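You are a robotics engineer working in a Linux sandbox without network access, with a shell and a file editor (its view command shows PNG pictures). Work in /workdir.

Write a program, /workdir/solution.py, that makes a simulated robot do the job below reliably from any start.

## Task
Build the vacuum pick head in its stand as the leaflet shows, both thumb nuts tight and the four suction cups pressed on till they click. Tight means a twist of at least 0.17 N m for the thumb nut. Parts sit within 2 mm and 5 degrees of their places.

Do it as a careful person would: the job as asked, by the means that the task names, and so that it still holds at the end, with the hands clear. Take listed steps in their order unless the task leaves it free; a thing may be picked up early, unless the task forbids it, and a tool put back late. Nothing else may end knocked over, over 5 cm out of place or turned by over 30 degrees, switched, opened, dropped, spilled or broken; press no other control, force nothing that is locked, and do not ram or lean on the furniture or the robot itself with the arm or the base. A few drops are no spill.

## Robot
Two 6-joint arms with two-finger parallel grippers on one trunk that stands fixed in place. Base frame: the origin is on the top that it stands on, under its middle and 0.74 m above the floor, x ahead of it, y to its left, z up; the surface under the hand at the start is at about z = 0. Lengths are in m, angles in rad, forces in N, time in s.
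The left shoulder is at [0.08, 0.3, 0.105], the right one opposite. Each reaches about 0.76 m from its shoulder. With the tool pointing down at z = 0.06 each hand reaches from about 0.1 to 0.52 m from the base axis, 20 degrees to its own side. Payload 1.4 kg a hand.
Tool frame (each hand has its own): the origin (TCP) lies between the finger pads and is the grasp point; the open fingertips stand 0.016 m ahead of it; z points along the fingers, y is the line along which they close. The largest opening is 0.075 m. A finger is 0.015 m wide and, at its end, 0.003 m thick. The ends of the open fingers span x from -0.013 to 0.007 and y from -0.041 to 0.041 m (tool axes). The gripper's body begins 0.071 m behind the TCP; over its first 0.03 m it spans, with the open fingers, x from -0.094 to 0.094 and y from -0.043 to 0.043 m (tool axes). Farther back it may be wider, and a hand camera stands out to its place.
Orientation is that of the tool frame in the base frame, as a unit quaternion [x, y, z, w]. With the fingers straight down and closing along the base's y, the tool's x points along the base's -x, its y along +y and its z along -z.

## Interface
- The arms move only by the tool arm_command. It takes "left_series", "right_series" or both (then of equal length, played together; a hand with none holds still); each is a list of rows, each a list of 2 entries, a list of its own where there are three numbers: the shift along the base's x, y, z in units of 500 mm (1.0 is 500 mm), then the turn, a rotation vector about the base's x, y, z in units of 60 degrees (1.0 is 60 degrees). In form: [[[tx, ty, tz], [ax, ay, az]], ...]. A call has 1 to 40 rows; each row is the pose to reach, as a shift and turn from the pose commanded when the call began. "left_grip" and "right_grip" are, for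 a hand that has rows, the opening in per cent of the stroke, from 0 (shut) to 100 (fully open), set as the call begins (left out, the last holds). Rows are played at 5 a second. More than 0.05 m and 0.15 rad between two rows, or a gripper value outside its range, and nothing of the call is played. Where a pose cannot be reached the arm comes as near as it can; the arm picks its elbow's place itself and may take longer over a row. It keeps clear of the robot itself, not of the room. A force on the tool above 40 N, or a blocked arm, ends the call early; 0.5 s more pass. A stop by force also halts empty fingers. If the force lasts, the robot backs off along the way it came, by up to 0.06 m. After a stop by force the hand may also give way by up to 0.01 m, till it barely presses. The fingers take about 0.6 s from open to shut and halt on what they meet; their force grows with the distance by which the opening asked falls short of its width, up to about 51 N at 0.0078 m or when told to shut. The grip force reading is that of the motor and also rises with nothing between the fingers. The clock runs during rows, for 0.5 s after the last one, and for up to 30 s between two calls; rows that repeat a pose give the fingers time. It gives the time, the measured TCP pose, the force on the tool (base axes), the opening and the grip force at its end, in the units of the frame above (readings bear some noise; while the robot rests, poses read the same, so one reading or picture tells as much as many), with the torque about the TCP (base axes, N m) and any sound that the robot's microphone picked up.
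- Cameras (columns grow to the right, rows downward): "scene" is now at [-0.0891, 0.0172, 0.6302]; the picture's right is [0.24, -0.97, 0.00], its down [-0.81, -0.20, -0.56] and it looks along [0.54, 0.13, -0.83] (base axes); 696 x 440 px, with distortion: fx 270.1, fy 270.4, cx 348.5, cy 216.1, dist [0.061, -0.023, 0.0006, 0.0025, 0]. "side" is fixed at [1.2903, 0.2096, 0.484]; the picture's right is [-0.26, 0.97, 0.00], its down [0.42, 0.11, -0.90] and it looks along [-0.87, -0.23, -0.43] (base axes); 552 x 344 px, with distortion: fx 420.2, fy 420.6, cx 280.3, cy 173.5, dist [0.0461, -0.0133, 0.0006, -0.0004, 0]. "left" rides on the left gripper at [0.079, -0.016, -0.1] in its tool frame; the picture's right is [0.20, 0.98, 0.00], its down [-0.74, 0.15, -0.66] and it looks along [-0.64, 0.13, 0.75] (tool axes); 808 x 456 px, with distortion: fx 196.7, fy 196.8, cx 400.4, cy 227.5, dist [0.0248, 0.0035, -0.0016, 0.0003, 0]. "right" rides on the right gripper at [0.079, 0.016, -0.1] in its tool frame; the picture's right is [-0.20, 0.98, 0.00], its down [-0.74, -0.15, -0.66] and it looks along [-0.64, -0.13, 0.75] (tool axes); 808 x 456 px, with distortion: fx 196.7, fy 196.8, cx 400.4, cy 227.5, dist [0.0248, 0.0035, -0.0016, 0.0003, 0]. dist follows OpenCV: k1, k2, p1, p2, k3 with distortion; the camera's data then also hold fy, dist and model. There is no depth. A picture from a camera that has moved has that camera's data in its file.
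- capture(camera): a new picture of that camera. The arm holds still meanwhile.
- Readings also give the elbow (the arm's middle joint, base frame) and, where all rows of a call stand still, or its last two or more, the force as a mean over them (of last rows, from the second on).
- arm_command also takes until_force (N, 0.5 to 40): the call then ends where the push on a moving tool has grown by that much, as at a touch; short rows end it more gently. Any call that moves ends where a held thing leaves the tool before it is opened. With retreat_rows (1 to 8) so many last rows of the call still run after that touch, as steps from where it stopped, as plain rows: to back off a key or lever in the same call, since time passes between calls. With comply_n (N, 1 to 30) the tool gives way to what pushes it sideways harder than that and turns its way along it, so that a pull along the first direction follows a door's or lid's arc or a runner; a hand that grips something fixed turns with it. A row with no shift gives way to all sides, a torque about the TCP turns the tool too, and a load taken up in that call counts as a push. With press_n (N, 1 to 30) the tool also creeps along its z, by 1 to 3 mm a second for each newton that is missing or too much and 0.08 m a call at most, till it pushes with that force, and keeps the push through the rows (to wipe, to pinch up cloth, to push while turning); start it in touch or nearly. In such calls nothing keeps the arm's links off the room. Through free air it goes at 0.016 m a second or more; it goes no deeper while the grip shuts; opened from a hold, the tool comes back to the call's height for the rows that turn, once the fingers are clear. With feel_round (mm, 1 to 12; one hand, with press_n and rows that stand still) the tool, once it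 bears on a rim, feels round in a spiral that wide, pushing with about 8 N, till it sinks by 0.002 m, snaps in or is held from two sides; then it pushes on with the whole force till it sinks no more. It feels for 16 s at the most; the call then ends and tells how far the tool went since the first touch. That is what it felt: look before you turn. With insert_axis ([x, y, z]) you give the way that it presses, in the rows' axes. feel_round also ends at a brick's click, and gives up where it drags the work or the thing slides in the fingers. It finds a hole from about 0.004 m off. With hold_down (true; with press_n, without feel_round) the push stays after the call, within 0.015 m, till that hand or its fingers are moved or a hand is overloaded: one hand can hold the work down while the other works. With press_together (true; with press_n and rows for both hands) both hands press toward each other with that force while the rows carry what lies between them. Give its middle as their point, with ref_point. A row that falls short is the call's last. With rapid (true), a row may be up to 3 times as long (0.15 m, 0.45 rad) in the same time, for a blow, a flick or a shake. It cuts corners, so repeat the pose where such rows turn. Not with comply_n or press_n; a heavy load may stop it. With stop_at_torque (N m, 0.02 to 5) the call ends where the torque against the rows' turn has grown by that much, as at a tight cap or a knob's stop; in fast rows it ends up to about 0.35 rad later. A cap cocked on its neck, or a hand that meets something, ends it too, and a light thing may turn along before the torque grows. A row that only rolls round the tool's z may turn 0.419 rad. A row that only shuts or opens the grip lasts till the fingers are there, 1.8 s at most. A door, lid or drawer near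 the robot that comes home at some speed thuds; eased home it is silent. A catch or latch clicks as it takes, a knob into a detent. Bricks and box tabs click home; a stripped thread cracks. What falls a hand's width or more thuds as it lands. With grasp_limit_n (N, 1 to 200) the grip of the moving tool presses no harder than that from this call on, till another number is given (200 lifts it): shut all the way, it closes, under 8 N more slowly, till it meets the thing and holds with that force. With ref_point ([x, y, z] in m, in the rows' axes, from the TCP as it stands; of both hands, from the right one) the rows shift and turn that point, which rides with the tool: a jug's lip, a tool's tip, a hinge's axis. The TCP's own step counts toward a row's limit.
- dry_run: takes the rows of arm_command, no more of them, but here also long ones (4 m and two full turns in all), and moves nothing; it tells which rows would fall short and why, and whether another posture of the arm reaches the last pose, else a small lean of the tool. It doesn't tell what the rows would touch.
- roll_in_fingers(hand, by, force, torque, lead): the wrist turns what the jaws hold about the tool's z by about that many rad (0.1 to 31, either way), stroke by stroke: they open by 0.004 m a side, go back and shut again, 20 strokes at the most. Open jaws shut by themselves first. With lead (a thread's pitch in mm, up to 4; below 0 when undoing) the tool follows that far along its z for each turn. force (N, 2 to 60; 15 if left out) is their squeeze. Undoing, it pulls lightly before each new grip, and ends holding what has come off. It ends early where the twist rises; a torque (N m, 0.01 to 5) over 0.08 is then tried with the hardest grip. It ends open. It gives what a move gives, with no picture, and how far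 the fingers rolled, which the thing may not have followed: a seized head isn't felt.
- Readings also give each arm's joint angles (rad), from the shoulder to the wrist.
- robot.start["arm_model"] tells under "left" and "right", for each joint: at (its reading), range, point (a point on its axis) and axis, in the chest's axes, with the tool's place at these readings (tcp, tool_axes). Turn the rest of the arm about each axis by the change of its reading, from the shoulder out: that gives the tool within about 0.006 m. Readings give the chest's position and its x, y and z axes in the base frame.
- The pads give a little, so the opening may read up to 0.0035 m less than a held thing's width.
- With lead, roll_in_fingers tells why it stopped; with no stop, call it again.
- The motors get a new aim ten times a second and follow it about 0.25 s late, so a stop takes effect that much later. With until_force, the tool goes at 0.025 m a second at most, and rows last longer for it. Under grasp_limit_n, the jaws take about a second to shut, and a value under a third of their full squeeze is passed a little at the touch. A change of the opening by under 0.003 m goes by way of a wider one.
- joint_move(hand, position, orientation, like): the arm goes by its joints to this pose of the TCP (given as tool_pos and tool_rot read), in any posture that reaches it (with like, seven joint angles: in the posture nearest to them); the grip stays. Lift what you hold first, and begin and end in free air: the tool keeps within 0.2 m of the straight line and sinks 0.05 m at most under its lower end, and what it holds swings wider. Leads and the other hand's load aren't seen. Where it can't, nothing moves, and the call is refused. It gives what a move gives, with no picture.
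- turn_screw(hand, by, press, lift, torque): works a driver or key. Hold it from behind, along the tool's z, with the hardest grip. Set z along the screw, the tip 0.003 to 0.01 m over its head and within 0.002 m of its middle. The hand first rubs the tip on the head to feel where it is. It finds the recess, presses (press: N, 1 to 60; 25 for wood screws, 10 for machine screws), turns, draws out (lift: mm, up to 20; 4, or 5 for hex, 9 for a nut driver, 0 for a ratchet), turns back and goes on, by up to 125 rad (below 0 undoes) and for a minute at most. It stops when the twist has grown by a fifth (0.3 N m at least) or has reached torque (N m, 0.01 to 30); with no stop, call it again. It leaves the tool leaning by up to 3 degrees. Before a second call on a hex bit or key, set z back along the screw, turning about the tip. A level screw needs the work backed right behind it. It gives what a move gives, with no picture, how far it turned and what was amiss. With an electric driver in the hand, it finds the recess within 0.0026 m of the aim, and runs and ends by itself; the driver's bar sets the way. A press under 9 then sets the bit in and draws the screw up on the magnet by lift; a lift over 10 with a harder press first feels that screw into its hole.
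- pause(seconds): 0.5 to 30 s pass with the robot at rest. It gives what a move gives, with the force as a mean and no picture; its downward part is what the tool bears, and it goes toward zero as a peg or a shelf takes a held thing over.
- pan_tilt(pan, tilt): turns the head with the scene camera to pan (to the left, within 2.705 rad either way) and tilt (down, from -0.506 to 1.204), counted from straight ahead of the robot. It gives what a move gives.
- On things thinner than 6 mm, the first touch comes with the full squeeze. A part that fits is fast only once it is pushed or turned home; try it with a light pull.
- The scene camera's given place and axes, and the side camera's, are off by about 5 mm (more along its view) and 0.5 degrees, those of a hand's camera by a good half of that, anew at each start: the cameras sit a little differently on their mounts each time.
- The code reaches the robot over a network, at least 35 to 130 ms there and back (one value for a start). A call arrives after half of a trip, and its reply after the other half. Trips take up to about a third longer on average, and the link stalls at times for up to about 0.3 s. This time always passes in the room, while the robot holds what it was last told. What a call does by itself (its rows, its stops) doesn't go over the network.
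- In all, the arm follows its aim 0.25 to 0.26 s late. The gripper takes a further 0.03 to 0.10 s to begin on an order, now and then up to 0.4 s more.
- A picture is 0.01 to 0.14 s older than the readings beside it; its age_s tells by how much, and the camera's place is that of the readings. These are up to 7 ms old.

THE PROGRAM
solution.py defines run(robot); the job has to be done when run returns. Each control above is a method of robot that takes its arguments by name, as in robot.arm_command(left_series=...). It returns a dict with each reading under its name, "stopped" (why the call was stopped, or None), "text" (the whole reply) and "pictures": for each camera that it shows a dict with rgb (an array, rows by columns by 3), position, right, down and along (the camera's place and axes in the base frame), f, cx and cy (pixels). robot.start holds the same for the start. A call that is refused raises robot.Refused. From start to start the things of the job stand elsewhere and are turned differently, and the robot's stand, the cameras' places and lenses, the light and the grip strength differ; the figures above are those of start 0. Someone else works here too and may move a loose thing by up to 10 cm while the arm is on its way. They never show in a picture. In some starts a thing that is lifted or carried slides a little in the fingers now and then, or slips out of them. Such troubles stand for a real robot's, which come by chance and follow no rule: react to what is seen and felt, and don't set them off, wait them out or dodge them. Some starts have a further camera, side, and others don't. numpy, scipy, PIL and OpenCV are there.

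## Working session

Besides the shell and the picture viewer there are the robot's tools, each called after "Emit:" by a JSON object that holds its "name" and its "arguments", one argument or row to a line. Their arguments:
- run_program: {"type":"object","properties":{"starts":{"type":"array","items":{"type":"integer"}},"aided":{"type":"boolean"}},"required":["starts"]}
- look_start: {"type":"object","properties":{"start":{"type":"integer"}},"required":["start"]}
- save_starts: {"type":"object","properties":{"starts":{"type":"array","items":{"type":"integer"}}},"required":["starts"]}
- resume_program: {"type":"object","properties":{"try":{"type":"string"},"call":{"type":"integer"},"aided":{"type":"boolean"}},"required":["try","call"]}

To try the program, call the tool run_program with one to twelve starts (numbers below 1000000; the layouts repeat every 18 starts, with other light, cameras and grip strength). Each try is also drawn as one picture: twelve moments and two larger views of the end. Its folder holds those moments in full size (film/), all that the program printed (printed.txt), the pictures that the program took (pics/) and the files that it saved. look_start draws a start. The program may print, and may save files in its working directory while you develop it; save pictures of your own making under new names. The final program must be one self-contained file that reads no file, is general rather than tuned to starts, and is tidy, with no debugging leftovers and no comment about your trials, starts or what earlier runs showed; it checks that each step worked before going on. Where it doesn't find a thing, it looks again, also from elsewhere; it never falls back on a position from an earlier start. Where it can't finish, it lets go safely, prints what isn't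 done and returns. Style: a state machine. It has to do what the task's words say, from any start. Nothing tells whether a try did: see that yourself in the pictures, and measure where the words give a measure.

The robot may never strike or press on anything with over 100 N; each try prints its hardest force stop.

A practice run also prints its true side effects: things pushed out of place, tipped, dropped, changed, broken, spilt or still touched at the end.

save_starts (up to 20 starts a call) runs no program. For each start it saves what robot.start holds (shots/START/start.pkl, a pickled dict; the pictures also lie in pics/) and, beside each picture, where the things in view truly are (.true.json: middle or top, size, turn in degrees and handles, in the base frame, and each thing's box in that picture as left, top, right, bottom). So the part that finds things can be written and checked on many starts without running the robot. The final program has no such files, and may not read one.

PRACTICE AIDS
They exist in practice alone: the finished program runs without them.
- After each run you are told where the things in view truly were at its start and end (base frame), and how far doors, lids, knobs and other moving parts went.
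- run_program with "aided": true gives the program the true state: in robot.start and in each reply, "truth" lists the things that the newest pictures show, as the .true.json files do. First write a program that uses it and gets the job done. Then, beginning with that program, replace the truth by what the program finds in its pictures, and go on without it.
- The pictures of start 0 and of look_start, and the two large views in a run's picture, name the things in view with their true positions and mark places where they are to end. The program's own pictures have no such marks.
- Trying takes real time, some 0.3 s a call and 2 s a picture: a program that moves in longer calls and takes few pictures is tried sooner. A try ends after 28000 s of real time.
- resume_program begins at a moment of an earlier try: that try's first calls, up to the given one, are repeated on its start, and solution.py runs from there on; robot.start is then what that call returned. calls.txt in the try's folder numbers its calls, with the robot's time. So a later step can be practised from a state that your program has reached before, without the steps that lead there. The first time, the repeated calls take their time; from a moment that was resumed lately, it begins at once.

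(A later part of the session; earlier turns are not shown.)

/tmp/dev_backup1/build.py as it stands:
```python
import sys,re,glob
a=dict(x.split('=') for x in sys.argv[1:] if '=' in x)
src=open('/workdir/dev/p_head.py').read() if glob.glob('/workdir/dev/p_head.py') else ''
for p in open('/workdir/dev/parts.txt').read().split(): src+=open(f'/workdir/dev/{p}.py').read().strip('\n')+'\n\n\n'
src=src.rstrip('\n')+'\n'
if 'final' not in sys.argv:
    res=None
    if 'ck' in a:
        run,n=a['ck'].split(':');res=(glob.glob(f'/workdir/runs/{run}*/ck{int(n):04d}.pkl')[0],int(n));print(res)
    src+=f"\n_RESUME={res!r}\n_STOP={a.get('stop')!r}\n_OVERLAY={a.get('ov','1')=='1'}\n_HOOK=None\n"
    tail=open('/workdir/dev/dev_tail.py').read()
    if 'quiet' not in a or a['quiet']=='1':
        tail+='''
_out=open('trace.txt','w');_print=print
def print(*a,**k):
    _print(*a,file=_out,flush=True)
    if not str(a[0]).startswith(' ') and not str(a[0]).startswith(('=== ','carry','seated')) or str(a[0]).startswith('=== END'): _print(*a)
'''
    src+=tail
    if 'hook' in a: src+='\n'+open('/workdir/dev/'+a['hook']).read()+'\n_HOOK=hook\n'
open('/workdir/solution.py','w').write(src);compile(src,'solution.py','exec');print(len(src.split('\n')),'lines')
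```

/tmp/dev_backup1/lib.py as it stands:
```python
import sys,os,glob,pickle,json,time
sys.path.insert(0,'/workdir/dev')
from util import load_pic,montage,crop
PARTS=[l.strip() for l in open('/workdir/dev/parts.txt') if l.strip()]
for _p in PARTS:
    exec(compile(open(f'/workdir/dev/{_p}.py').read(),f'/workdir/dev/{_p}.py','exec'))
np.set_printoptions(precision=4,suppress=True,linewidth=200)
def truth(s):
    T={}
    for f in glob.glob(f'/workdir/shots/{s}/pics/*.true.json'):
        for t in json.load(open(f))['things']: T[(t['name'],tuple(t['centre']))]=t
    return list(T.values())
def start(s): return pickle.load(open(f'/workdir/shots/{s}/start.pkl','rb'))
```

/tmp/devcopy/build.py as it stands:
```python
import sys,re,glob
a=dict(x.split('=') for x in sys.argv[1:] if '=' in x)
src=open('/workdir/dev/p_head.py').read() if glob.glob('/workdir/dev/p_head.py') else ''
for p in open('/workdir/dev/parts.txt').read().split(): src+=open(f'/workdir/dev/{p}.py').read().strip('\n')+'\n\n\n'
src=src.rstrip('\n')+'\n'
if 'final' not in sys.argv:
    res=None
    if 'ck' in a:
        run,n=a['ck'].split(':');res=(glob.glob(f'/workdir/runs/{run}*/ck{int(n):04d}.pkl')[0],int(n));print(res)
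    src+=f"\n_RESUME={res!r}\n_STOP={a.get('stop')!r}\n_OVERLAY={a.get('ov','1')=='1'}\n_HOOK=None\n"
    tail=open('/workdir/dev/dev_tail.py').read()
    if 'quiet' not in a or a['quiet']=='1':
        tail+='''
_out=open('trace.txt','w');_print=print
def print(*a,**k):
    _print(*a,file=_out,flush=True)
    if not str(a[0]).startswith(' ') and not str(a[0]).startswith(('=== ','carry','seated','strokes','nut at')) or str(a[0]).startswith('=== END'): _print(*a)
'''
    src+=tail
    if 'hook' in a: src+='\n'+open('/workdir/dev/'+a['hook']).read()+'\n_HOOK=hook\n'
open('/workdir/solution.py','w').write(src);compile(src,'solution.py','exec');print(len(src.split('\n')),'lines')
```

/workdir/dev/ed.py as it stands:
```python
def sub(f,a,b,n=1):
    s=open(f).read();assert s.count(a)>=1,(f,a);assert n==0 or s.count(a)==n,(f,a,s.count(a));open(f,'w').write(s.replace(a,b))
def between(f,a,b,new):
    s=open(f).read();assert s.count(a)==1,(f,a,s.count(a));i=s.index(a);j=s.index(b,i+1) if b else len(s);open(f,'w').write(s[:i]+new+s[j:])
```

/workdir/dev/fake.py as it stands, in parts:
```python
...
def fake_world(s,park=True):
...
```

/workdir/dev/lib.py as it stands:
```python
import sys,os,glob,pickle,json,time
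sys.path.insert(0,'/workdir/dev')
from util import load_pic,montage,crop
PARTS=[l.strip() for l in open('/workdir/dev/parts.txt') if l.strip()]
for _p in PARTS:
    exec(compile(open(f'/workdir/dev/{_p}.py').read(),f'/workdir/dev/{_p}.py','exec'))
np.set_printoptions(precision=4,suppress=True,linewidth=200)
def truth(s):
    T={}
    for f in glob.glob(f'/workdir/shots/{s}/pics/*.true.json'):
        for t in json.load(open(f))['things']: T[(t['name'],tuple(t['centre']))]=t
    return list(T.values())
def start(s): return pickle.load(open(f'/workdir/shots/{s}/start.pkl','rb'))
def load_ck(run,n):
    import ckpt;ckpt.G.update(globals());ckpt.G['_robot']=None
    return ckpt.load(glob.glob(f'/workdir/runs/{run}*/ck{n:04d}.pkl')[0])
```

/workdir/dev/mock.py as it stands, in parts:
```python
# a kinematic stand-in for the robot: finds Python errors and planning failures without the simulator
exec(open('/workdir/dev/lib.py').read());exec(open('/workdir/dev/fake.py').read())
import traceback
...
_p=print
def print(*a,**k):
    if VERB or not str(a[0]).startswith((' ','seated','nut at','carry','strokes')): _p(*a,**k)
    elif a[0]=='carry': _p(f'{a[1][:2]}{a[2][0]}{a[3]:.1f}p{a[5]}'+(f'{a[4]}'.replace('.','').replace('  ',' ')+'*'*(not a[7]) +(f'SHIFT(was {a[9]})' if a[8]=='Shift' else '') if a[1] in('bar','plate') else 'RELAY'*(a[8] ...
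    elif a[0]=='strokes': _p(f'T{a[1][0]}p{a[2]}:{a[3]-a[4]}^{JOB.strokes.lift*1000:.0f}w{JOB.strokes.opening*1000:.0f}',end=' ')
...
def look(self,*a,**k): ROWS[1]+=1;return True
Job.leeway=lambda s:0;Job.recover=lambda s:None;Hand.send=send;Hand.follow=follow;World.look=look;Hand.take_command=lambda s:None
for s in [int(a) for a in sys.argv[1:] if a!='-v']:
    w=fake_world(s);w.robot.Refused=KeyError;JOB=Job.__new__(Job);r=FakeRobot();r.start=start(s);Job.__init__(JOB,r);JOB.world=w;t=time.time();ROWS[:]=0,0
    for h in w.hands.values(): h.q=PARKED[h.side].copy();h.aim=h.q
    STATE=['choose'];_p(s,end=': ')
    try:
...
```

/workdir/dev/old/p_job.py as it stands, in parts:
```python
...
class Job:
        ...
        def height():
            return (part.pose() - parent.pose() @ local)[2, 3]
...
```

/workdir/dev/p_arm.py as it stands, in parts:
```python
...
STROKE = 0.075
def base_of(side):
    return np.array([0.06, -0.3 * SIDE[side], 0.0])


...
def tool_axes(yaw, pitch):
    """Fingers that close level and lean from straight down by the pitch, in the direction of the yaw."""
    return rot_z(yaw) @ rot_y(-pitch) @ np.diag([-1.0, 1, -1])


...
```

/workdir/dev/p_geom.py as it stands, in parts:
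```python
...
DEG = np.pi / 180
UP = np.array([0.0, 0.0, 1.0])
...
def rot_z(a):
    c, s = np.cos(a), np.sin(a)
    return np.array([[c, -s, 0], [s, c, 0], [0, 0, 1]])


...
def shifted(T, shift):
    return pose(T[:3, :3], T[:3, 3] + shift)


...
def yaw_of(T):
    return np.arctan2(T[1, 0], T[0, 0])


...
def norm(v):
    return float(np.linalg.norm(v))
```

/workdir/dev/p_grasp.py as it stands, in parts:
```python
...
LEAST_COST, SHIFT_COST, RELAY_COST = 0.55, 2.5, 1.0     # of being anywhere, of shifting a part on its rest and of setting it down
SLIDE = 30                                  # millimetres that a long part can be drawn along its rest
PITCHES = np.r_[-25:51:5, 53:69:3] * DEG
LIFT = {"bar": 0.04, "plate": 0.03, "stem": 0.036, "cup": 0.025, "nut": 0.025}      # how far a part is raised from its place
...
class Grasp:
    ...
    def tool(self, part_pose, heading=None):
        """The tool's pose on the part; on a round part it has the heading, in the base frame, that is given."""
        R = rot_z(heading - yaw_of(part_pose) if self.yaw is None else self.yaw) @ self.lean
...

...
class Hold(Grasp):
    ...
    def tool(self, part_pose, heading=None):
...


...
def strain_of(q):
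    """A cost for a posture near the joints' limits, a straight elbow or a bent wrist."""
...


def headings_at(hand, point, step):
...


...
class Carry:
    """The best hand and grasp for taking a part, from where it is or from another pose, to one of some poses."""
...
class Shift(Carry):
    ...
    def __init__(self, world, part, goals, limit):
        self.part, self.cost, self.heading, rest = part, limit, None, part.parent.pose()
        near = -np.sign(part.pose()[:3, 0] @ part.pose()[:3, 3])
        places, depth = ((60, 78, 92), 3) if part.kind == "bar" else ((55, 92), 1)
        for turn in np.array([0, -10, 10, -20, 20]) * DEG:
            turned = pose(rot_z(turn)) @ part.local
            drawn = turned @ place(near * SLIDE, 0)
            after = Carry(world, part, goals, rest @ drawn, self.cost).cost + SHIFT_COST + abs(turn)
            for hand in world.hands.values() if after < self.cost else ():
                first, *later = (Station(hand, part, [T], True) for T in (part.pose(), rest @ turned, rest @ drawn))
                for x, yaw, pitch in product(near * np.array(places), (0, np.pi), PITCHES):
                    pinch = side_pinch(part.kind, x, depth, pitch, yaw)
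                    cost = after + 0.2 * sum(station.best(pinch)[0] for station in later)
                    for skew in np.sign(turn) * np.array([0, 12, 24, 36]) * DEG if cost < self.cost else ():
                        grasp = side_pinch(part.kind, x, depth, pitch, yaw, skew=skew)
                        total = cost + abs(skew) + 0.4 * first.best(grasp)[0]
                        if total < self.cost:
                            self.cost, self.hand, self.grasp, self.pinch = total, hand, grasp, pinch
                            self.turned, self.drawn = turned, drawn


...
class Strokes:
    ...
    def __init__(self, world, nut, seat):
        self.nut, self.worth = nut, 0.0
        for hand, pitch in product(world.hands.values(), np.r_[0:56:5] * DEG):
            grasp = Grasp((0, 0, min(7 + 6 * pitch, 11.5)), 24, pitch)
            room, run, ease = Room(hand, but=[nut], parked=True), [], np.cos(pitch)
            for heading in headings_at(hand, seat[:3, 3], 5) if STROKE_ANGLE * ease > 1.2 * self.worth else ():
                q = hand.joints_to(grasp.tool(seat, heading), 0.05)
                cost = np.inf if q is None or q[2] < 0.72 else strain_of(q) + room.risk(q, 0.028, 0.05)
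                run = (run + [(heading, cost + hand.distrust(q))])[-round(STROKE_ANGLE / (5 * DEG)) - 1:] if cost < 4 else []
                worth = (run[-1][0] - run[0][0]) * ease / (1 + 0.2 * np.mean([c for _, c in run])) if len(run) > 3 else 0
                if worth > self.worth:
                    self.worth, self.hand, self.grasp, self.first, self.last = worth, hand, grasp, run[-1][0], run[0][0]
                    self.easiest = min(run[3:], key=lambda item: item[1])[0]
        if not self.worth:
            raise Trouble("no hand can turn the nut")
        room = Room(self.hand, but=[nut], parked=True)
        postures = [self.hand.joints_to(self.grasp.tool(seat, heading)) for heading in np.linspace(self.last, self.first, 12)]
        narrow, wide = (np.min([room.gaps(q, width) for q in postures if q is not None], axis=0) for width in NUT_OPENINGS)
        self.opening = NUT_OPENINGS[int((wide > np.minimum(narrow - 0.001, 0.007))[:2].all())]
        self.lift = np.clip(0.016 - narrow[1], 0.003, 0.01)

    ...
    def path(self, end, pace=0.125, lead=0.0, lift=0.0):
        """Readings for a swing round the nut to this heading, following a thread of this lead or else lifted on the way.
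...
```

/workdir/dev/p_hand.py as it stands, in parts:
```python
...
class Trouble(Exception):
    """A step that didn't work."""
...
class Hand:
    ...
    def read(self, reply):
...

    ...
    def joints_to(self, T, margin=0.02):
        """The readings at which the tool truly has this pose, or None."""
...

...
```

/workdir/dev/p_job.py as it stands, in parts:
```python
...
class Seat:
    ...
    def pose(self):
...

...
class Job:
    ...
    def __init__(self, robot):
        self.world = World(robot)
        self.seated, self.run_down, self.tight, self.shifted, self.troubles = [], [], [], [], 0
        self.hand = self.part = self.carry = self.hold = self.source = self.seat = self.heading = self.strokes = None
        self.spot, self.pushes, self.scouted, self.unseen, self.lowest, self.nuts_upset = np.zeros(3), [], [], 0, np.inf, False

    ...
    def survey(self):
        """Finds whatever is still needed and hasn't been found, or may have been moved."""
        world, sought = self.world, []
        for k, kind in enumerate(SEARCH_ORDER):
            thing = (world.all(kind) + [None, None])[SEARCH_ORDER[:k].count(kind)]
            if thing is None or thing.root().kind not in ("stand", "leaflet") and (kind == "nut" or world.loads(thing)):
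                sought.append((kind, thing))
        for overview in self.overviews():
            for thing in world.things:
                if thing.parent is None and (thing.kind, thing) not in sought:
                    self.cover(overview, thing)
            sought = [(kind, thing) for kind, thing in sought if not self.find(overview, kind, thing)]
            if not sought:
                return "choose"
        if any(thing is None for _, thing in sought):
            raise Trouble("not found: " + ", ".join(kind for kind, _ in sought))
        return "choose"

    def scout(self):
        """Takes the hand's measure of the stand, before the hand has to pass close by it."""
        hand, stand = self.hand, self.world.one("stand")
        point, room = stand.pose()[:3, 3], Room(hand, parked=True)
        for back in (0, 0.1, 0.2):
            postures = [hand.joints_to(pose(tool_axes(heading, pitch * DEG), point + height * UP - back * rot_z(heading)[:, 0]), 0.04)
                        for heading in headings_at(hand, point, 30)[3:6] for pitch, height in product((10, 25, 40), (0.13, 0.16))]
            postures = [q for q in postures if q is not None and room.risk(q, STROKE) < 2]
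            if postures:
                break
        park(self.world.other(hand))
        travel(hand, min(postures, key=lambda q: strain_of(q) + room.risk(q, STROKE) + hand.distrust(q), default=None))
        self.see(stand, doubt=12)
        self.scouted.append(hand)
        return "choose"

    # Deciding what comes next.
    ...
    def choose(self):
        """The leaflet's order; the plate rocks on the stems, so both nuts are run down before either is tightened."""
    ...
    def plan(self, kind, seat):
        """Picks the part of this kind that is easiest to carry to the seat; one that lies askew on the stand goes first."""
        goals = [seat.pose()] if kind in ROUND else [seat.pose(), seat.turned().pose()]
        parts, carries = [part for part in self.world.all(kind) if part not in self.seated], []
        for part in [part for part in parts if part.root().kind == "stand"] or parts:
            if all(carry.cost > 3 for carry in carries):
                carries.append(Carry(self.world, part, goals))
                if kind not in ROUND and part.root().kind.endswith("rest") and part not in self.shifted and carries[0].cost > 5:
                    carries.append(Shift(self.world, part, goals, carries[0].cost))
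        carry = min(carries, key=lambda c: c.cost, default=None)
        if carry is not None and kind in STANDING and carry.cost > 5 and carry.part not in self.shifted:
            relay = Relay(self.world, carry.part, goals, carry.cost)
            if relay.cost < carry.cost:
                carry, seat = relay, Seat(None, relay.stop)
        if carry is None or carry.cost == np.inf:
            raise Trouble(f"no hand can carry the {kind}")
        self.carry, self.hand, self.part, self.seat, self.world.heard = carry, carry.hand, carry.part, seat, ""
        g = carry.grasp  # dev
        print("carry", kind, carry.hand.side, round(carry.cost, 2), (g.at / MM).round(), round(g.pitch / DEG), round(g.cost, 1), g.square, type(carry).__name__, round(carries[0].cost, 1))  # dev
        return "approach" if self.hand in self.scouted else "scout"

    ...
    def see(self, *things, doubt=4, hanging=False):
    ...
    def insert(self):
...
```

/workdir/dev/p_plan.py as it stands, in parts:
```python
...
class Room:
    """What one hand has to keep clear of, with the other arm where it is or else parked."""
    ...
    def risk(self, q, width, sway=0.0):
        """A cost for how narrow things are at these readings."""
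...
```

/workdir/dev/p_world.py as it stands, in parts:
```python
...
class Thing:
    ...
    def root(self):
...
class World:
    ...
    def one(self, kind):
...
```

```bash
cd /workdir/dev; cat fake.py | head -40; cat > /tmp/e.py <<'EOF'
import sys; sys.path.insert(0,'/workdir/dev')
from ed import *
sub('p_grasp.py','''((55, 92), 1)
        for turn in np.array([0, -10, 10, -20, 20]) * DEG:''','''((44, 55, 92), 1)
        for turn in np.array([0, -10, 10, -20, 20, -25, 25]) * DEG:''')
sub('p_grasp.py','''            after = Carry(world, part, goals, rest @ drawn, self.cost).cost + SHIFT_COST + abs(turn)
''','''            effort = SHIFT_COST + abs(turn) + 40 * max(abs(turn) - SAFE_TURN, 0)
            after = Carry(world, part, goals, rest @ drawn, self.cost - effort).cost + effort
''')
sub('p_grasp.py','''            for hand in world.hands.values() if after < self.cost else ():''','''            for hand in world.hands.values() if after < self.cost - 0.01 else ():''')
sub('p_grasp.py','''PITCHES = ''','''SAFE_TURN = 20 * DEG                        # turned farther, it nears the rest's edge
PITCHES = ''')
sub('p_job.py','''    def scout(self):
        """Takes the hand's measure of the stand, before the hand has to pass close by it."""
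        hand, stand = self.hand, self.world.one("stand")
        point, room = stand.pose()[:3, 3], Room(hand, parked=True)
''','''    def measure(self, thing):
        """Looks at a thing with the hand's camera, from a safe height."""
        hand = self.hand
        point, room = thing.root().pose()[:3, 3], Room(hand, parked=True)
''')
sub('p_job.py','''        self.see(stand, doubt=12)
        self.scouted.append(hand)
        return "choose"
''','''        self.see(thing, doubt=12)

    def scout(self):
        """Takes the hand's measure of the stand, before the hand has to pass close by it."""
        self.measure(self.world.one("stand"))
        self.scouted.append(self.hand)
        return "choose"

    def inspect(self):
        """Takes a closer look at a part that seems to be out of reach."""
        self.hand = min(self.world.hands.values(), key=lambda hand: norm(self.part.pose()[:3, 3] - base_of(hand.side)))
        self.inspected.append(self.part)
        self.measure(self.part)
        return "choose"
''')
sub('p_job.py','''        if carry is None or carry.cost == np.inf:
            raise Trouble(f"no hand can carry the {kind}")
''','''        if carry is None or carry.cost == np.inf and carry.part in self.inspected:
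            raise Trouble(f"no hand can carry the {kind}")
        if carry.cost == np.inf:
            self.part = carry.part
            return "inspect"
''')
sub('p_job.py','''        world, sought = self.world, []
''','''        world, sought, self.inspected = self.world, [], []
''')
sub('p_job.py','''        self.seated, self.run_down, self.tight, self.shifted, self.troubles = [], [], [], [], 0
''','''        self.seated, self.run_down, self.tight, self.shifted, self.scouted, self.inspected = [], [], [], [], [], []
''')
sub('p_job.py','''self.spot, self.pushes, self.scouted, self.unseen, self.lowest, self.nuts_upset = np.zeros(3), [], [], 0, np.inf, False''','''self.spot, self.pushes, self.troubles, self.unseen, self.lowest, self.nuts_upset = np.zeros(3), [], 0, 0, np.inf, False''')
s=open('mock.py').read()
s=s.replace("for s in [int(a) for a in sys.argv[1:] if a!='-v']:\n    w=fake_world(s);","for s0 in [int(a) for a in sys.argv[1:] if a!='-v']:\n    s=s0%100;w=fake_world(s);")
s=s.replace("    STATE=['choose'];_p(s,end=': ')","""    if s0>=100:
        rng=np.random.default_rng(s0)
        for h in w.hands.values():
            w.belief.x[h.offset_slot]=rng.normal((0,.008,0,0,0,0),(.016,.009,.007,.04,.035,.04));w.belief.x[h.foot_slot]=rng.normal((0,0,0,0,-.012,0),(.002,.002,.002,.002,.007,0))
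        for th in w.things:
            if th.parent is None: th.local=shifted(th.local,np.r_[rng.normal(0,.007,2),0])@pose(rot_z(rng.normal(0,.015)))
    STATE=['choose'];_p(s0,end=': ')""")
open('mock.py','w').write(s)
EOF
python3 /tmp/e.py; python3 build.py; export OMP_NUM_THREADS=1; (timeout 330 python3 mock.py 10 110 210 310 100 200 300 101 201 301 107 207 108 208 112 212 410 400 >/tmp/m1.txt 2>&1 &  timeout 330 python3 mock.py 111 211 311 116 216 316 102 202 109 113 114 115 117 217 106 103 104 105 >/tmp/m2.txt 2>&1; wait); cat /tmp/m1.txt /tmp/m2.txt | sed -E 's/ (st|cu)[lr][0-3]\.[0-9]p-?[0-9]+//g' | cut -c1-300
```

```text
STAND={9:(.195,.07,-90),13:(.195,.07,-90),14:(.195,.07,-90),2:(.4,.265,-135),3:(.4,.265,-135),4:(.4,.265,-135),5:(.4,.265,-135),8:(.4,.265,-135),12:(.4,.265,-135),15:(.4,.265,-135),17:(.4,.265,-135),7:(.33,.335,-135),
 0:(.52,.045,180),1:(.52,.045,180),6:(.52,.045,180),10:(.52,.045,180),11:(.47,.105,180),16:(.47,.105,180)}
LEAF={9:(.55,-.04,-90),13:(.555,0,-91),14:(.56,0.01,-82),2:(.623,-.011,224),4:(.537,-.024,224),5:(.63,.015,240),8:(.6,0,217),12:(.554,-.062,236),15:(.736,.093,237)}
class FakeRobot: pass
def fake_world(s,park=True):
    r=FakeRobot();r.start=start(s);w=World(r);z=np.zeros(6)
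    def add(kind,x,y,yaw):
        t=w.add(kind,None,flat_pose(x,y,yaw*DEG),z)
        for k,T in LOADS[kind]: w.add(k,t,T,z)
    add('stand',*STAND[s]);N={'leaflet':'leaflet','keeper plate':'plate rest','vacuum bar':'bar rest','stem block':'block','peg board':'board','thumb nut':'nut'}
    for t in truth(s):
        if t['name'] in N: add(N[t['name']],*t['centre'][:2],t['yaw'])
    if not w.one('leaflet'): add('leaflet',*LEAF[s])
    if not w.one('board'): add('board',.215,.035,39)
    if park:
        for h in w.hands.values(): h.q=np.array([-1.0,-0.9,2.3,0.3,1.57,0])
    return w
2436 lines
10: bar8.4p62[40 0 5] bar8.4p62[40 0 5] pll9.6p50[92 0 3]*SHIFT(was inf) pll4.5p53[20 0 3] nul2.1p30 Tlp20:160^3w41 nul4.0p45 Tlp45:30^10w34 Tlp20:160^3w41 END finish cpu22 move1421 looks163
110: bar9.2p65[40 0 5] bar9.2p65[40 0 5] pll11.9p53[44 0 3]*SHIFT(was inf) pll5.9p50[44 0 3] nul2.1p30 Tlp20:160^3w41 nul4.0p45 Tlp45:30^10w34 Tlp20:160^3w41 END finish cpu21 move1420 looks163
210: bar8.3p62[40 0 5] bar8.3p62[40 0 5] pll9.9p53[44 0 3]*SHIFT(was inf) pll4.6p53[20 0 3] nul2.1p25 Tlp20:170^3w41 nul3.9p45 Tlp45:30^10w34 Tlp20:170^3w41 END finish cpu20 move1419 looks163
310: bar8.8p65[40 0 5] bar8.8p65[40 0 5] pll9.1p50[92 0 3]*SHIFT(was inf) pll4.5p53[20 0 3] nul2.1p30 Tlp25:150^4w34 nul4.5p50 Tlp45:25^10w34 Tlp25:150^4w34 END finish cpu22 move1543 looks166
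100: bal13.9p59[60 0 8]*SHIFT(was 18.3) bal13.9p59[60 0 8]*SHIFT(was 18.3) bal8.2p59[40 0 5] pll7.4p50[25 1 0]* nul2.1p30 Tlp25:160^4w34 screw: a pose is out of reach
END recover cpu14 move251 looks86
200: bal12.5p62[30 4 5]* bal12.5p62[30 4 5]* pll7.1p50[50 1 0]* nul2.1p25 Tlp20:160^3w41 nul4.0p45 Tlp45:40^10w34 Tlp20:160^3w41 END finish cpu23 move1292 looks158
300: bal12.6p65[30 4 5]* bal12.6p65[30 4 5]* pll8.1p50[92 0 3]*SHIFT(was 9.1) pll3.8p50[20 0 3] nul2.1p30 Tlp20:160^3w41 nul4.3p45 Tlp45:30^10w34 Tlp20:160^3w41 END finish cpu22 move1410 looks162
101: bar8.8p59[40 0 5] bar8.8p59[40 0 5] stl4.3p45 pll10.1p53[92 0 3]*SHIFT(was inf) pll5.5p53[55 0 3] nul2.0p25 Tlp20:170^3w41 nul3.8p45 Tlp45:40^10w34 Tlp20:170^3w41 END finish cpu21 move1327 looks163
201: bar9.4p56[40 0 5] bar9.4p56[40 0 5] pll12.2p56[92 0 3]*SHIFT(was inf) pll6.7p56[55 0 3] nul2.1p25 Tlp20:160^3w41 nul4.1p45 Tlp45:35^10w34 Tlp20:160^3w41 END finish cpu21 move1369 looks163
301: bar9.0p56[40 0 5] bar9.0p56[40 0 5] pll9.9p53[92 0 3]*SHIFT(was 10.7) pll5.5p53[55 0 3] nul2.2p25 Tlp25:150^4w34 nul4.6p45 Tlp45:30^10w34 Tlp25:150^4w34 END finish cpu18 move1453 looks164
107: bal4.7p25[20 4 5]* bal4.7p25[20 4 5]* pll2.5p35[0 0 3] nul2.6p5 Tlp5:170^3w34 nul5.6p-20 Tlp5:170^3w41 Tlp5:170^3w34 END finish cpu24 move987 looks155
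207: bal4.7p25[20 4 5]* bal4.7p25[20 4 5]* pll2.5p35[0 0 3] nur6.0p50 nur6.0p50 Tlp5:170^3w34 nul6.4p-20 Tlp5:170^3w41 Tlp5:170^3w34 END finish cpu71 move1007 looks156
108: bal5.9p40[20 4 5]* bal5.9p40[20 4 5]* pll2.3p25[0 0 3] nul2.1p10 Tlp10:170^3w34 nul2.1p15 Tlp10:170^3w34 Tlp10:170^3w34 END finish cpu12 move931 looks156
208: bal5.5p35[20 4 5]* bal5.5p35[20 4 5]* pll2.3p25[0 0 3] nul2.4p0 Tlp10:170^3w34 nul2.3p15 Tlp10:170^3w34 Tlp10:170^3w34 END finish cpu13 move941 looks156
111: bal9.8p56[30 -4 5]* bal9.8p56[30 -4 5]* pll3.5p50[20 0 3] nul1.9p10 Tlp10:170^3w34 nul3.0p35 Tlp35:100^7w34 Tlp10:170^3w34 END finish cpu19 move1075 looks158
211: bal10.1p56[20 -4 5]* bal10.1p56[20 -4 5]* pll3.5p50[20 0 3] nul1.9p10 Tlp10:170^3w34 nul3.0p40 Tlp35:100^7w34 Tlp10:170^3w34 END finish cpu19 move1076 looks158
311: bal11.6p56[92 0 8]*SHIFT(was 11.7) bal11.6p56[92 0 8]*SHIFT(was 11.7) bal7.3p56[25 0 10] pll3.6p50[20 0 3] nul1.9p10 Tlp10:170^3w34 nul2.9p35 Tlp35:100^7w34 Tlp10:170^3w34 END finish cpu19 move1092 looks162
116: bal12.2p62[30 4 5]* bal12.2p62[30 4 5]* pll3.0p45[0 0 3] nul1.9p15 Tlp10:170^3w34 nul3.0p40 Tlp35:100^7w34 Tlp10:170^3w34 END finish cpu18 move1075 looks158
216: bar13.6p62[92 0 8]*SHIFT(was 18.7) bar13.6p62[92 0 8]*SHIFT(was 18.7) bar9.4p65[40 0 5] pll2.9p45[0 0 3] nul1.8p10 Tlp10:170^3w34 nul3.0p40 Tlp35:85^7w34 Tlp10:170^3w34 END finish cpu21 move1118 looks162
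316: bal14.9p62[92 0 8]SHIFT(was 18.3) bal14.9p62[92 0 8]SHIFT(was 18.3) bal10.5p62[30 4 5]* pll3.0p45[0 0 3] nul1.9p15 Tlp10:170^3w34 nul3.0p40 Tlp35:90^7w34 Tlp10:170^3w34 END finish cpu19 move1102 looks160
102: bal4.0p50[0 0 5] bal4.0p50[0 0 5] pll7.2p40[50 1 0]* nul2.0p10 Tlp10:170^3w34 nul5.0p-25 Tlp15:170^3w34 Tlp10:170^3w34 END finish cpu17 move939 looks155
202: bal4.3p50[0 0 5] bal4.3p50[0 0 5] pll6.5p56[20 0 3] nul1.9p10 Tlp10:170^3w34 nul5.2p-20 Tlp10:170^3w34 Tlp10:170^3w34 END finish cpu35 move940 looks156
109: bal1.3p10[0 0 5] bal1.3p10[0 0 5] pll1.8p10[0 0 3] nul1.9p10 Tlp5:170^3w41 nul6.0p30 Tlp5:170^3w34 Tlp5:170^3w41 END finish cpu41 move978 looks156
113: bal1.3p10[0 0 5] bal1.3p10[0 0 5] pll1.9p10[0 0 3] nur1.8p10 Tlp5:170^3w41 nul2.7p5 Tlp5:170^3w34 Tlp5:170^3w41 END finish cpu12 move997 looks156
114: bal1.3p10[0 0 5] bal1.3p10[0 0 5] pll2.6p5[-20  0  3] nur3.4p-20 Tlp5:170^3w41 nul6.2p50 Tlp5:170^3w34 Tlp5:170^3w41 END finish cpu40 move998 looks156
115: bal3.9p50[0 0 5] bal3.9p50[0 0 5] pll2.7p35[0 0 3] nul1.8p10 Tlp5:170^3w34 nul2.9p30 Tlp10:170^3w34 Tlp5:170^3w34 END finish cpu10 move944 looks156
117: bal7.7p45[20 4 5]* bal7.7p45[20 4 5]* pll2.1p10[0 0 3] nul1.7p10 Tlp5:170^3w34 nul2.0p10 Tlp10:170^3w34 Tlp5:170^3w34 END finish cpu11 move942 looks156
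217: bal9.3p50[20 4 5]* bal9.3p50[20 4 5]* pll2.1p15[0 0 3] nul1.8p10 Tlp10:170^3w34 nul2.2p10 Tlp10:170^3w34 Tlp10:170^3w34 END finish cpu13 move934 looks156
106: bar10.1p65[48 0 5] bar10.1p65[48 0 5] pll5.1p53[44 0 3] nul2.2p25 Tlp20:160^3w41 nul4.1p45 Tlp45:30^10w34 Tlp20:160^3w41 END finish cpu20 move1410 looks159
103: bal3.3p45[0 0 5] bal3.3p45[0 0 5] pll2.9p35[0 0 3] nul1.9p10 Tlp10:170^3w34 nul3.5p-15 Tlp10:170^3w34 Tlp10:170^3w34 END finish cpu11 move935 looks156
```

```bash
cd /workdir/dev; export OMP_NUM_THREADS=1; sed 's/^Job.leeway=/_rd=Hand.readings\ndef rd(self,poses):\n    poses=list(poses)\n    try: return _rd(self,poses)\n    except Trouble:\n        foot,off=self.errors(None)\n        for T in poses: _p(round(heading_of(T)\/DEG),T[2,3].round(4),self.joints_to(T,-0.05))\n        _p(LOW,HIGH,off);raise\nHand.readings=rd\nJob.leeway=/' mock.py > /tmp/mock2.py; python3 /tmp/mock2.py 100 | cut -c1-200; sed -n '/^def joints_for/,/^def /p' p_arm.py
```

```text
100: bal13.9p59[60 0 8]*SHIFT(was 18.3) bal13.9p59[60 0 8]*SHIFT(was 18.3) bal8.2p59[40 0 5] stl2.6p45 stl2.5p45 stl2.3p40 stl2.3p35 pll7.4p50[25 1 0]* nul2.1p30 Tlp25:160^4w34 -34 0.1136 [ 0.6227  0.
-30 0.1136 [0.6284 0.485  1.2583 0.9211 1.6401 0.033 ]
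-26 0.1136 [0.634  0.4875 1.2541 0.9266 1.6733 0.1049]
-22 0.1136 [0.6395 0.4916 1.2473 0.9355 1.7062 0.177 ]
-18 0.1136 [0.645  0.4972 1.2377 0.9479 1.7385 0.2495]
-13 0.1136 [0.6502 0.5045 1.2255 0.9638 1.77   0.3225]
-9 0.1136 [0.6553 0.5133 1.2104 0.9832 1.8006 0.3961]
-5 0.1136 [0.6602 0.5239 1.1925 1.006  1.83   0.4704]
-1 0.1136 [0.6648 0.5361 1.1718 1.0323 1.8582 0.5454]
4 0.1136 [0.6692 0.55   1.1481 1.0621 1.8848 0.6213]
8 0.1136 [0.6732 0.5657 1.1214 1.0952 1.9099 0.6979]
12 0.1136 [0.677  0.5832 1.0915 1.1317 1.9331 0.7755]
16 0.1136 [0.6804 0.6025 1.0584 1.1716 1.9544 0.8538]
20 0.1136 [0.6834 0.6238 1.0219 1.2146 1.9735 0.933 ]
25 0.1136 [0.6861 0.647  0.9818 1.2609 1.9905 1.0129]
29 0.1136 [0.6884 0.6724 0.9378 1.3104 2.0052 1.0934]
33 0.1136 [0.6903 0.7002 0.8894 1.363  2.0174 1.1744]
37 0.1136 [0.6918 0.7306 0.836  1.419  2.0272 1.2558]
41 0.1136 [0.6929 0.764  0.7767 1.4786 2.0344 1.3373]
46 0.1136 [0.6937 0.8013 0.7098 1.5423 2.0391 1.4189]
46 0.1136 [0.6937 0.8013 0.7098 1.5423 2.0391 1.4189]
46 0.1119 [0.6937 0.7976 0.7235 1.5324 2.0391 1.4189]
46 0.1106 [0.6937 0.7949 0.7336 1.525  2.0391 1.4189]
46 0.1093 [0.6937 0.7923 0.7434 1.5178 2.0391 1.4189]
[-2.583 -1.536  0.035 -1.536  0.035 -2.059] [3.019 2.059 3.054 1.536 3.107 2.059] [-0.0185  0.0106  0.0055  0.0218 -0.0336  0.0428]
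screw: a pose is out of reach
END recover cpu10 move251 looks86
def joints_for(side, T, margin=0.0):
    """Joint angles that give this tool pose and keep so far from their limits, or None."""
    s = SIDE[side]
    centre = T[:3, 3] - T[:3, :3] @ TCP_FROM_WRIST - base_of(side) - (0, 0, 0.105)
    yaw = np.arctan2(centre[1], centre[0])
    M = rot_z(-yaw) @ T[:3, :3] @ FLANGE_AXES.T
    dip = np.arctan2(-M[2, 0], M[0, 0])
    out, up = np.hypot(centre[0], centre[1]) - 0.02 - WRIST * np.cos(dip), centre[2] + WRIST * np.sin(dip)
    fore = norm(FOREARM)
    cosine = (out ** 2 + up ** 2 - UPPER_ARM ** 2 - fore ** 2) / (2 * UPPER_ARM * fore)
    if abs(cosine) > 0.999:
        return None
    bend = np.arccos(cosine)
    q1 = np.arctan2(out, up) - np.arctan2(fore * np.sin(bend), UPPER_ARM + fore * np.cos(bend))
    q2 = bend + np.arctan2(FOREARM[2], FOREARM[0])
    q = np.array([s * yaw, q1, q2, wrap(dip - q1 - q2 + np.pi / 2), np.pi / 2 - s * np.arcsin(np.clip(M[1, 0], -1, 1)),
                  s * np.arctan2(-M[1, 2], M[1, 1])])
    return q if (q > LOW + margin).all() and (q < HIGH - margin).all() and bend > 3 * margin else None


def jacobian(side, q):
```

```bash
cd /workdir/dev; export OMP_NUM_THREADS=1; python3 - <<'EOF'
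from ed import *
sub('p_grasp.py','''                q = hand.joints_to(grasp.tool(seat, heading), 0.05)
                cost = np.inf if q is None or q[2] < 0.72 else strain_of(q) + room.risk(q, 0.028, 0.05)
''','''                q = hand.joints_to(grasp.tool(seat, heading), 0.05)
                lifted = hand.joints_to(shifted(grasp.tool(nut.pose(), heading), 0.007 * UP))
                cost = np.inf if q is None or lifted is None or q[2] < 0.72 else strain_of(q) + room.risk(q, 0.028, 0.05)
''')
EOF
cat > /tmp/t2.py <<'EOF'
import sys; sys.path.insert(0,'/workdir/dev')
from lib import *
for run,n in (('034_start316',178),('034_start280',212)):
    job,st=load_ck(run,n); job.inspected=[]
    t=time.time(); print(job.choose(), time.time()-t, yaw_of(job.carry.turned)/DEG)
    # posture for a closer look
    for kind in ('plate rest','bar rest','block','board','nut'):
        thing=job.world.one(kind); point=thing.pose()[:3,3]
        hand=min(job.world.hands.values(), key=lambda h: norm(point-base_of(h.side))); room=Room(hand,parked=True)
        for back in (0,.1,.2):
            ps=[hand.joints_to(pose(tool_axes(h,p*DEG),point+z*UP-back*rot_z(h)[:,0]),.04) for h in headings_at(hand,point,30)[3:6] for p,z in product((10,25,40),(.13,.16))]
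            ps=[q for q in ps if q is not None and room.risk(q,STROKE)<2]
            if ps: break
        print(kind,hand.side,back,len(ps))
EOF
python3 /tmp/t2.py & python3 mock.py 100 10 | sed -E 's/ (st|cu)[lr][0-3]\.[0-9]p-?[0-9]+//g'; wait; for s in 280 275 277; do f=../runs/034_start$s/trace.txt; n=$(grep -n "isn't where\|left the tool" $f | head -1 | cut -d: -f1); echo "-- $s"; sed -n "$((n-9)),$((n+10))p" $f | cut -c1-190; done
```

```text
carry plate left 11.41 [-44.   0.   3.] 53 1.5 False Shift inf
approach 1.3559176921844482 -20.0
plate rest left 0.1 1
bar rest right 0.2 2
block right 0 18
board left 0 18
nut left 0 18
carry plate left 11.71 [-55.   0.   3.] 53 1.7 False Shift inf
approach 1.2851676940917969 -20.0
plate rest left 0.2 8
bar rest right 0.2 2
block right 0 18
board left 0 18
nut left 0 18
100: bal13.9p59[60 0 8]*SHIFT(was 18.3) bal13.9p59[60 0 8]*SHIFT(was 18.3) bal8.2p59[40 0 5] pll7.4p50[25 1 0]* nul2.1p30 Tlp25:150^4w34 nul4.5p50 Tlp45:25^10w34 Tlp30:160^5w34 END finish cpu17 move1529 looks165
10: bar8.4p62[40 0 5] bar8.4p62[40 0 5] pll9.6p50[92 0 3]*SHIFT(was inf) pll4.5p53[20 0 3] nul2.1p30 Tlp30:160^5w34 nul4.0p45 Tlp45:30^10w34 Tlp20:160^3w41 END finish cpu16 move1465 looks163
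-- 280
  depth [0.4]
=== release #139 t206 real462
  #140 t207 l n1 p[502.8 55.3 96.2] dq[-1 -0 1 -1 -1 -1] lag[1 2 12 8 8 6] F[2 -0 2] w10.9
  #141 t208 l n2 p[502.8 55.4 96.1] dq[0 0 0 0 2 0] lag[1 2 12 8 6 6] F[2 -0 1] w23.4 {'grasp_limit_n': 200}
  #142 LOOK l True sup0.82 z3.4 jump[0.1 0.0 0.2][0.1 -0.0 0.1] st0.9 st0.8 st0.7 ba0.9 cpu0.3
      sees stem s0.66 at[507.8 51.5 67.1] up[1.5 3.2] yaw-1.1 x[-0.0 -0.3 -0.1 -50.0 25.5 -0.0] true[504 55 83] yaw-132.0 tilt0 err[4.2 -2.6 -0.4]
  #143 t210 l n8 p[502.4 55.4 135.2] dq[-3 -19 -131 153 -1 -1] lag[0 -24 -21 19 2 2] F[-0 0 -4] w23.4
  #144 LOOK l False sup0.77 z2.0 jump[0.2 0.0 0.5][-0.0 -0.0 0.1] st0.7 st0.6 st0.5 ba0.8 cpu0.3
      sees stem s0.47 at[507.8 51.5 67.1] up[1.5 3.2] yaw-1.1 x[-0.0 -0.3 -0.1 -50.0 25.5 -0.0] true[504 55 83] yaw-132.0 tilt0 err[4.2 -2.6 -0.4]
release: the stem isn't where it was thought to be
=== recover #144 t210 real474
=== withdraw #144 t210 real474
  #145 t212 l n1 p[502.3 55.5 135.3] dq[-1 -0 1 1 -1 -2] lag[-0 -18 -14 11 2 2] F[-1 1 -4] w23.4
  #146 t213 l n2 p[502.4 55.5 135.4] dq[-1 -0 -0 -0 -1 -0] lag[1 -18 -14 11 3 3] F[1 1 -2] w34.0 {'grasp_limit_n': 200}
  #147 t215 l n8 p[502.7 56.9 174.8] dq[-3 4 -165 163 0 -2] lag[1 18 -15 12 -0 1] F[-6 4 -5] w34.0
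=== survey #147 t215 real479
  #148 t223 l n37 p[-2.8 615.3 194.2] dq[-2235 -393 195 601 29 -42] lag[-6 -22 14 8 -6 -8] F[-0 5 3] w34.0
  plate rest 1.79 [0.748 0.18 ] 38
  board 1.9 [0.232 0.032] 6
  block 1.91 [ 0.191 -0.089] 153
-- 275
=== take #167 t234 real532
  #168 t236 l n4 p[506.1 500.1 31.4] dq[-2 1 -1 1 -0 -2] lag[0 22 1 -2 13 -12] F[-4 -0 2] w29.4 {'grasp_limit_n': 200}
  #169 LOOK l True sup0.83 z1.9 jump[-0.2 0.0 0.0][-0.1 0.2 -0.0] pl0.7 pl1.0 cpu0.2
      sees plate s0.96 at[506.9 502.6 14.0] up[0.0 0.0] yaw61.9 x[-0.5 -0.2 0.0 0.0 0.0 -1.3] true[511 500 18] yaw-118.0 tilt0 err[-4.1 2.6 0.0]
  #170 t238 l n6 p[502.5 494.8 57.6] dq[11 -29 -57 93 1 8] lag[5 -32 -33 16 16 14] F[1 1 -5] w29.4
      miss[-1.1 -0.8 -3.9] [-0.0 0.3 -0.2]
  #171 LOOK l True sup0.87 z3.0 jump[-0.1 0.1 -0.9][0.0 0.3 0.2] pl0.8 pl1.0 cpu0.2
      held plate s0.96 at[503.2 497.4 39.2] up[1.5 -0.6] yaw61.8 x[0.1 0.1 -0.0 13.8 -1.2 4.0] true[507 495 42] yaw-118.0 tilt1 err[-3.7 2.4 1.2]
=== bring #171 t238 real542
  #172 arm_command !! stopped in row 9 (left hand): the held thing left the tool; the commanded pose is now the measured one ['stopped in row 9 (left hand): the held thing left the tool; the
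bring: stopped in row 9 (left hand): the held thing left the tool; the commanded pose is now the measured one
=== recover #172 t241 real545
=== miss #173 t242 real547
  #174 t243 l n2 p[457.4 379.2 171.4] dq[-0 -0 -0 -0 0 -0] lag[4 -16 -7 -4 1 -3] F[0 -0 -1] w42.1 {'grasp_limit_n': 200}
  #175 LOOK l True sup0.90 z5.0 jump[0.2 0.3 0.0][-0.1 0.1 0.2]  cpu0.2
      sees plate s0.98 at[497.6 498.5 14.0] up[0.0 0.0] yaw56.0 x[-8.2 6.1 0.0 0.0 0.0 -102.2] true[500 496 18] yaw-124.0 tilt0 err[-2.4 2.5 0.0]
=== withdraw #176 t243 real553
  #177 t244 l n1 p[457.3 379.4 171.5] dq[0 -3 4 -2 -0 -1] lag[3 -13 -6 -5 1 -3] F[1 1 -1] w42.1
  #178 t245 l n2 p[457.3 379.4 171.6] dq[0 -0 -0 0 -0 0] lag[3 -12 -6 -5 1 -3] F[1 1 -0] w50.2 {'grasp_limit_n': 200}
=== survey #178 t245 real555
-- 277
      sees plate s0.78 at[516.6 628.9 14.0] up[0.0 0.0] yaw25.2 x[0.1 0.5 0.0 0.0 0.0 -1.7] true[513 629 18] yaw-154.0 tilt0 err[3.6 -0.1 0.0]
=== take #203 t284 real614
  #204 t286 l n4 p[511.7 626.5 30.3] dq[1 -3 7 -4 1 1] lag[4 26 7 -10 5 8] F[1 2 4] w29.4 {'grasp_limit_n': 200}
  #205 LOOK l True sup0.70 z3.0 jump[0.9 0.3 0.3][0.0 -0.0 0.2] pl0.7 pl0.7 cpu0.2
      sees plate s0.68 at[516.7 629.0 14.0] up[0.0 0.0] yaw25.2 x[0.1 0.6 0.0 0.0 0.0 -1.0] true[513 629 18] yaw-154.0 tilt0 err[3.7 -0.0 0.0]
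  #206 t288 l n6 p[509.4 625.2 65.5] dq[-3 -58 -32 71 -1 -3] lag[-3 -29 -13 13 -11 -9] F[-1 -1 -3] w0.1
      miss[3.7 1.8 4.9] [0.6 -0.9 -0.0]
  #207 LOOK l False sup0.55 z4.6 jump[0.8 0.6 0.3][0.0 -0.0 -0.0] pl0.5 pl0.4 cpu0.6
      held plate s0.42 at[514.6 628.1 49.3] up[-0.8 -0.8] yaw25.7 x[0.0 0.0 0.0 0.0 0.0 -0.0] true[510 626 18] yaw-153.0 tilt0 err[4.5 2.1 35.3]
take: the plate isn't where it was thought to be
=== recover #207 t288 real623
=== miss #207 t288 real623
  #208 t290 l n2 p[509.5 625.4 66.8] dq[1 -4 3 1 0 -1] lag[-4 -29 -9 9 -11 -9] F[2 0 -3] w41.7 {'grasp_limit_n': 200}
  #209 LOOK l True sup0.78 z3.9 jump[1.1 -0.3 -1.2][0.0 0.2 0.1] pl0.8 pl0.9 cpu0.2
      sees plate s0.90 at[513.5 625.6 14.0] up[0.0 0.0] yaw26.4 x[-4.3 -1.9 0.0 0.0 0.0 22.0] true[510 626 18] yaw-153.0 tilt0 err[3.5 -0.4 0.0]
=== withdraw #210 t290 real628
  #211 t291 l n1 p[509.9 624.6 65.2] dq[0 -3 7 -3 1 -1] lag[-2 -14 -9 9 -8 -5] F[2 3 -1] w41.7
  #212 t292 l n2 p[509.9 624.6 64.7] dq[1 1 -0 -0 -0 2] lag[-3 -16 -9 9 -8 -7] F[0 0 1] w49.7 {'grasp_limit_n': 200}
  #213 t294 l n7 p[508.9 622.8 99.4] dq[5 -10 -123 144 2 5] lag[2 -25 -27 25 4 11] F[-0 0 -4] w49.7
=== survey #213 t294 real631
```

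```bash
cd /workdir/dev; export OMP_NUM_THREADS=1; python3 - <<'EOF'
from ed import *
sub('p_grasp.py','heading), 0.007 * UP))','heading), 0.005 * UP), 0.005)')
EOF
(python3 mock.py 100 10 200 11 | sed -E 's/ (st|cu)[lr][0-3]\.[0-9]p-?[0-9]+//g') & python3 mock.py 310 301 9 3 | sed -E 's/ (st|cu)[lr][0-3]\.[0-9]p-?[0-9]+//g'; wait; grep -h "^strokes" ../runs/034_start{280,298,270}/trace.txt; grep -h "^strokes" ../runs/0[23]*/trace.txt | awk '{print $3, $4-$5, $7}' | sort -n | uniq -c | tail -22
```

```text
100: bal13.9p59[60 0 8]*SHIFT(was 18.3) bal13.9p59[60 0 8]*SHIFT(was 18.3) bal8.2p59[40 0 5] pll7.4p50[25 1 0]* nul2.1p30 Tlp30:155^5w34 nul4.5p50 Tlp45:25^10w34 Tlp25:160^4w34 END finish cpu20 move1553 looks165
10: bar8.4p62[40 0 5] bar8.4p62[40 0 5] pll9.6p50[92 0 3]*SHIFT(was inf) pll4.5p53[20 0 3] nul2.1p30 Tlp20:160^3w41 nul4.0p45 Tlp45:30^10w34 Tlp20:160^3w41 END finish cpu16 move1421 looks163
200: bal12.5p62[30 4 5]* bal12.5p62[30 4 5]* pll7.1p50[50 1 0]* nul2.1p25 Tlp20:160^3w41 nul4.0p45 Tlp45:40^10w34 Tlp20:160^3w41 END finish cpu17 move1292 looks158
11: bal10.9p56[20 -4 5]* bal10.9p56[20 -4 5]* pll3.5p50[20 0 3] nul1.9p10 Tlp10:170^3w34 nul3.0p40 Tlp35:90^7w34 Tlp10:170^3w34 END finish cpu14 move1088 looks156
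310: bar8.8p65[40 0 5] bar8.8p65[40 0 5] pll9.1p50[92 0 3]*SHIFT(was inf) pll4.5p53[20 0 3] nul2.1p30 Tlp25:150^4w34 nul4.5p50 Tlp45:25^10w34 Tlp25:150^4w34 END finish cpu19 move1543 looks166
301: bar9.0p56[40 0 5] bar9.0p56[40 0 5] pll9.9p53[92 0 3]*SHIFT(was 10.7) pll5.5p53[55 0 3] nul2.2p25 Tlp25:150^4w34 nul4.6p45 Tlp45:30^10w34 Tlp25:150^4w34 END finish cpu17 move1453 looks164
9: bal1.2p10[0 0 5] bal1.2p10[0 0 5] pll1.8p10[0 0 3] nur1.8p10 Tlp5:170^3w41 nur7.2p-25 Tlp5:170^3w34 Tlp5:170^3w41 END finish cpu34 move1028 looks156
3: bal3.2p45[0 0 5] bal3.2p45[0 0 5] pll2.7p30[0 0 3] nul1.9p10 Tlp10:170^3w34 nul2.5p10 Tlp10:170^3w34 Tlp10:170^3w34 END finish cpu8 move936 looks156
strokes left 25 42 -108 -33 0.041
strokes left 50 -19 -59 -24 0.034
strokes left 25 42 -108 -33 0.041
strokes left 25 41 -109 -34 0.041
strokes left 45 -20 -45 -25 0.034
strokes left 25 41 -109 -34 0.041
strokes left 20 52 -118 -28 0.041
strokes left 45 -18 -58 -23 0.034
strokes left 20 52 -118 -23 0.041
     31 10 170 0.041
      5 15 170 
      3 15 170 0.041
      6 20 170 
      6 20 170 0.041
      1 25 150 
      8 25 150 0.041
      2 25 170 
      2 30 170 
      2 30 70 
      1 35 170 
      3 35 90 
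     13 35 90 0.034
      5 40 110 
      1 40 60 
      1 45 25 0.034
      4 45 40 
      4 45 40 0.034
      1 50 40 
      7 50 40 0.034
      1 50 50 
      1 55 15 
```

```bash
cd /workdir/dev; python3 build.py final; python3 unused.py; mkdir -p old/v31; cp p_*.py old/v31/; cp ../solution.py old/v31/final.py; grep -n "print(\|open(\|# dev\|pickle" ../solution.py; python3 -m pyflakes ../solution.py 2>&1 | head; head -12 ../solution.py; awk 'length>150' ../solution.py | wc -l
```

```text
2337 lines
never read: ['_', '__init__']
longest line 146 prints: ['print(f"{state}: {trouble}")', 'print("Not done:", ", ".join(left + [f"{2 - len(self.tight)} nut to tighten"] * (len(self.tight) < 2)))']
1728:            print(f"{state}: {trouble}")
2323:        print("Not done:", ", ".join(left + [f"{2 - len(self.tight)} nut to tighten"] * (len(self.tight) < 2)))
python3.13: No module named pyflakes
"""Builds the vacuum pick head in its stand: bar, four stems, keeper plate, two thumb nuts and four suction cups.

The head's camera finds the things. From then on every picture of a hand's camera is fitted with the outlines of
the things near it, which corrects one common belief about their places and about the errors of the soft arms.
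The state machine in Job carries each part to its seat by that belief, and checks each step by sight and by touch.
"""

from contextlib import suppress
from functools import lru_cache
from itertools import product

import cv2
0
```

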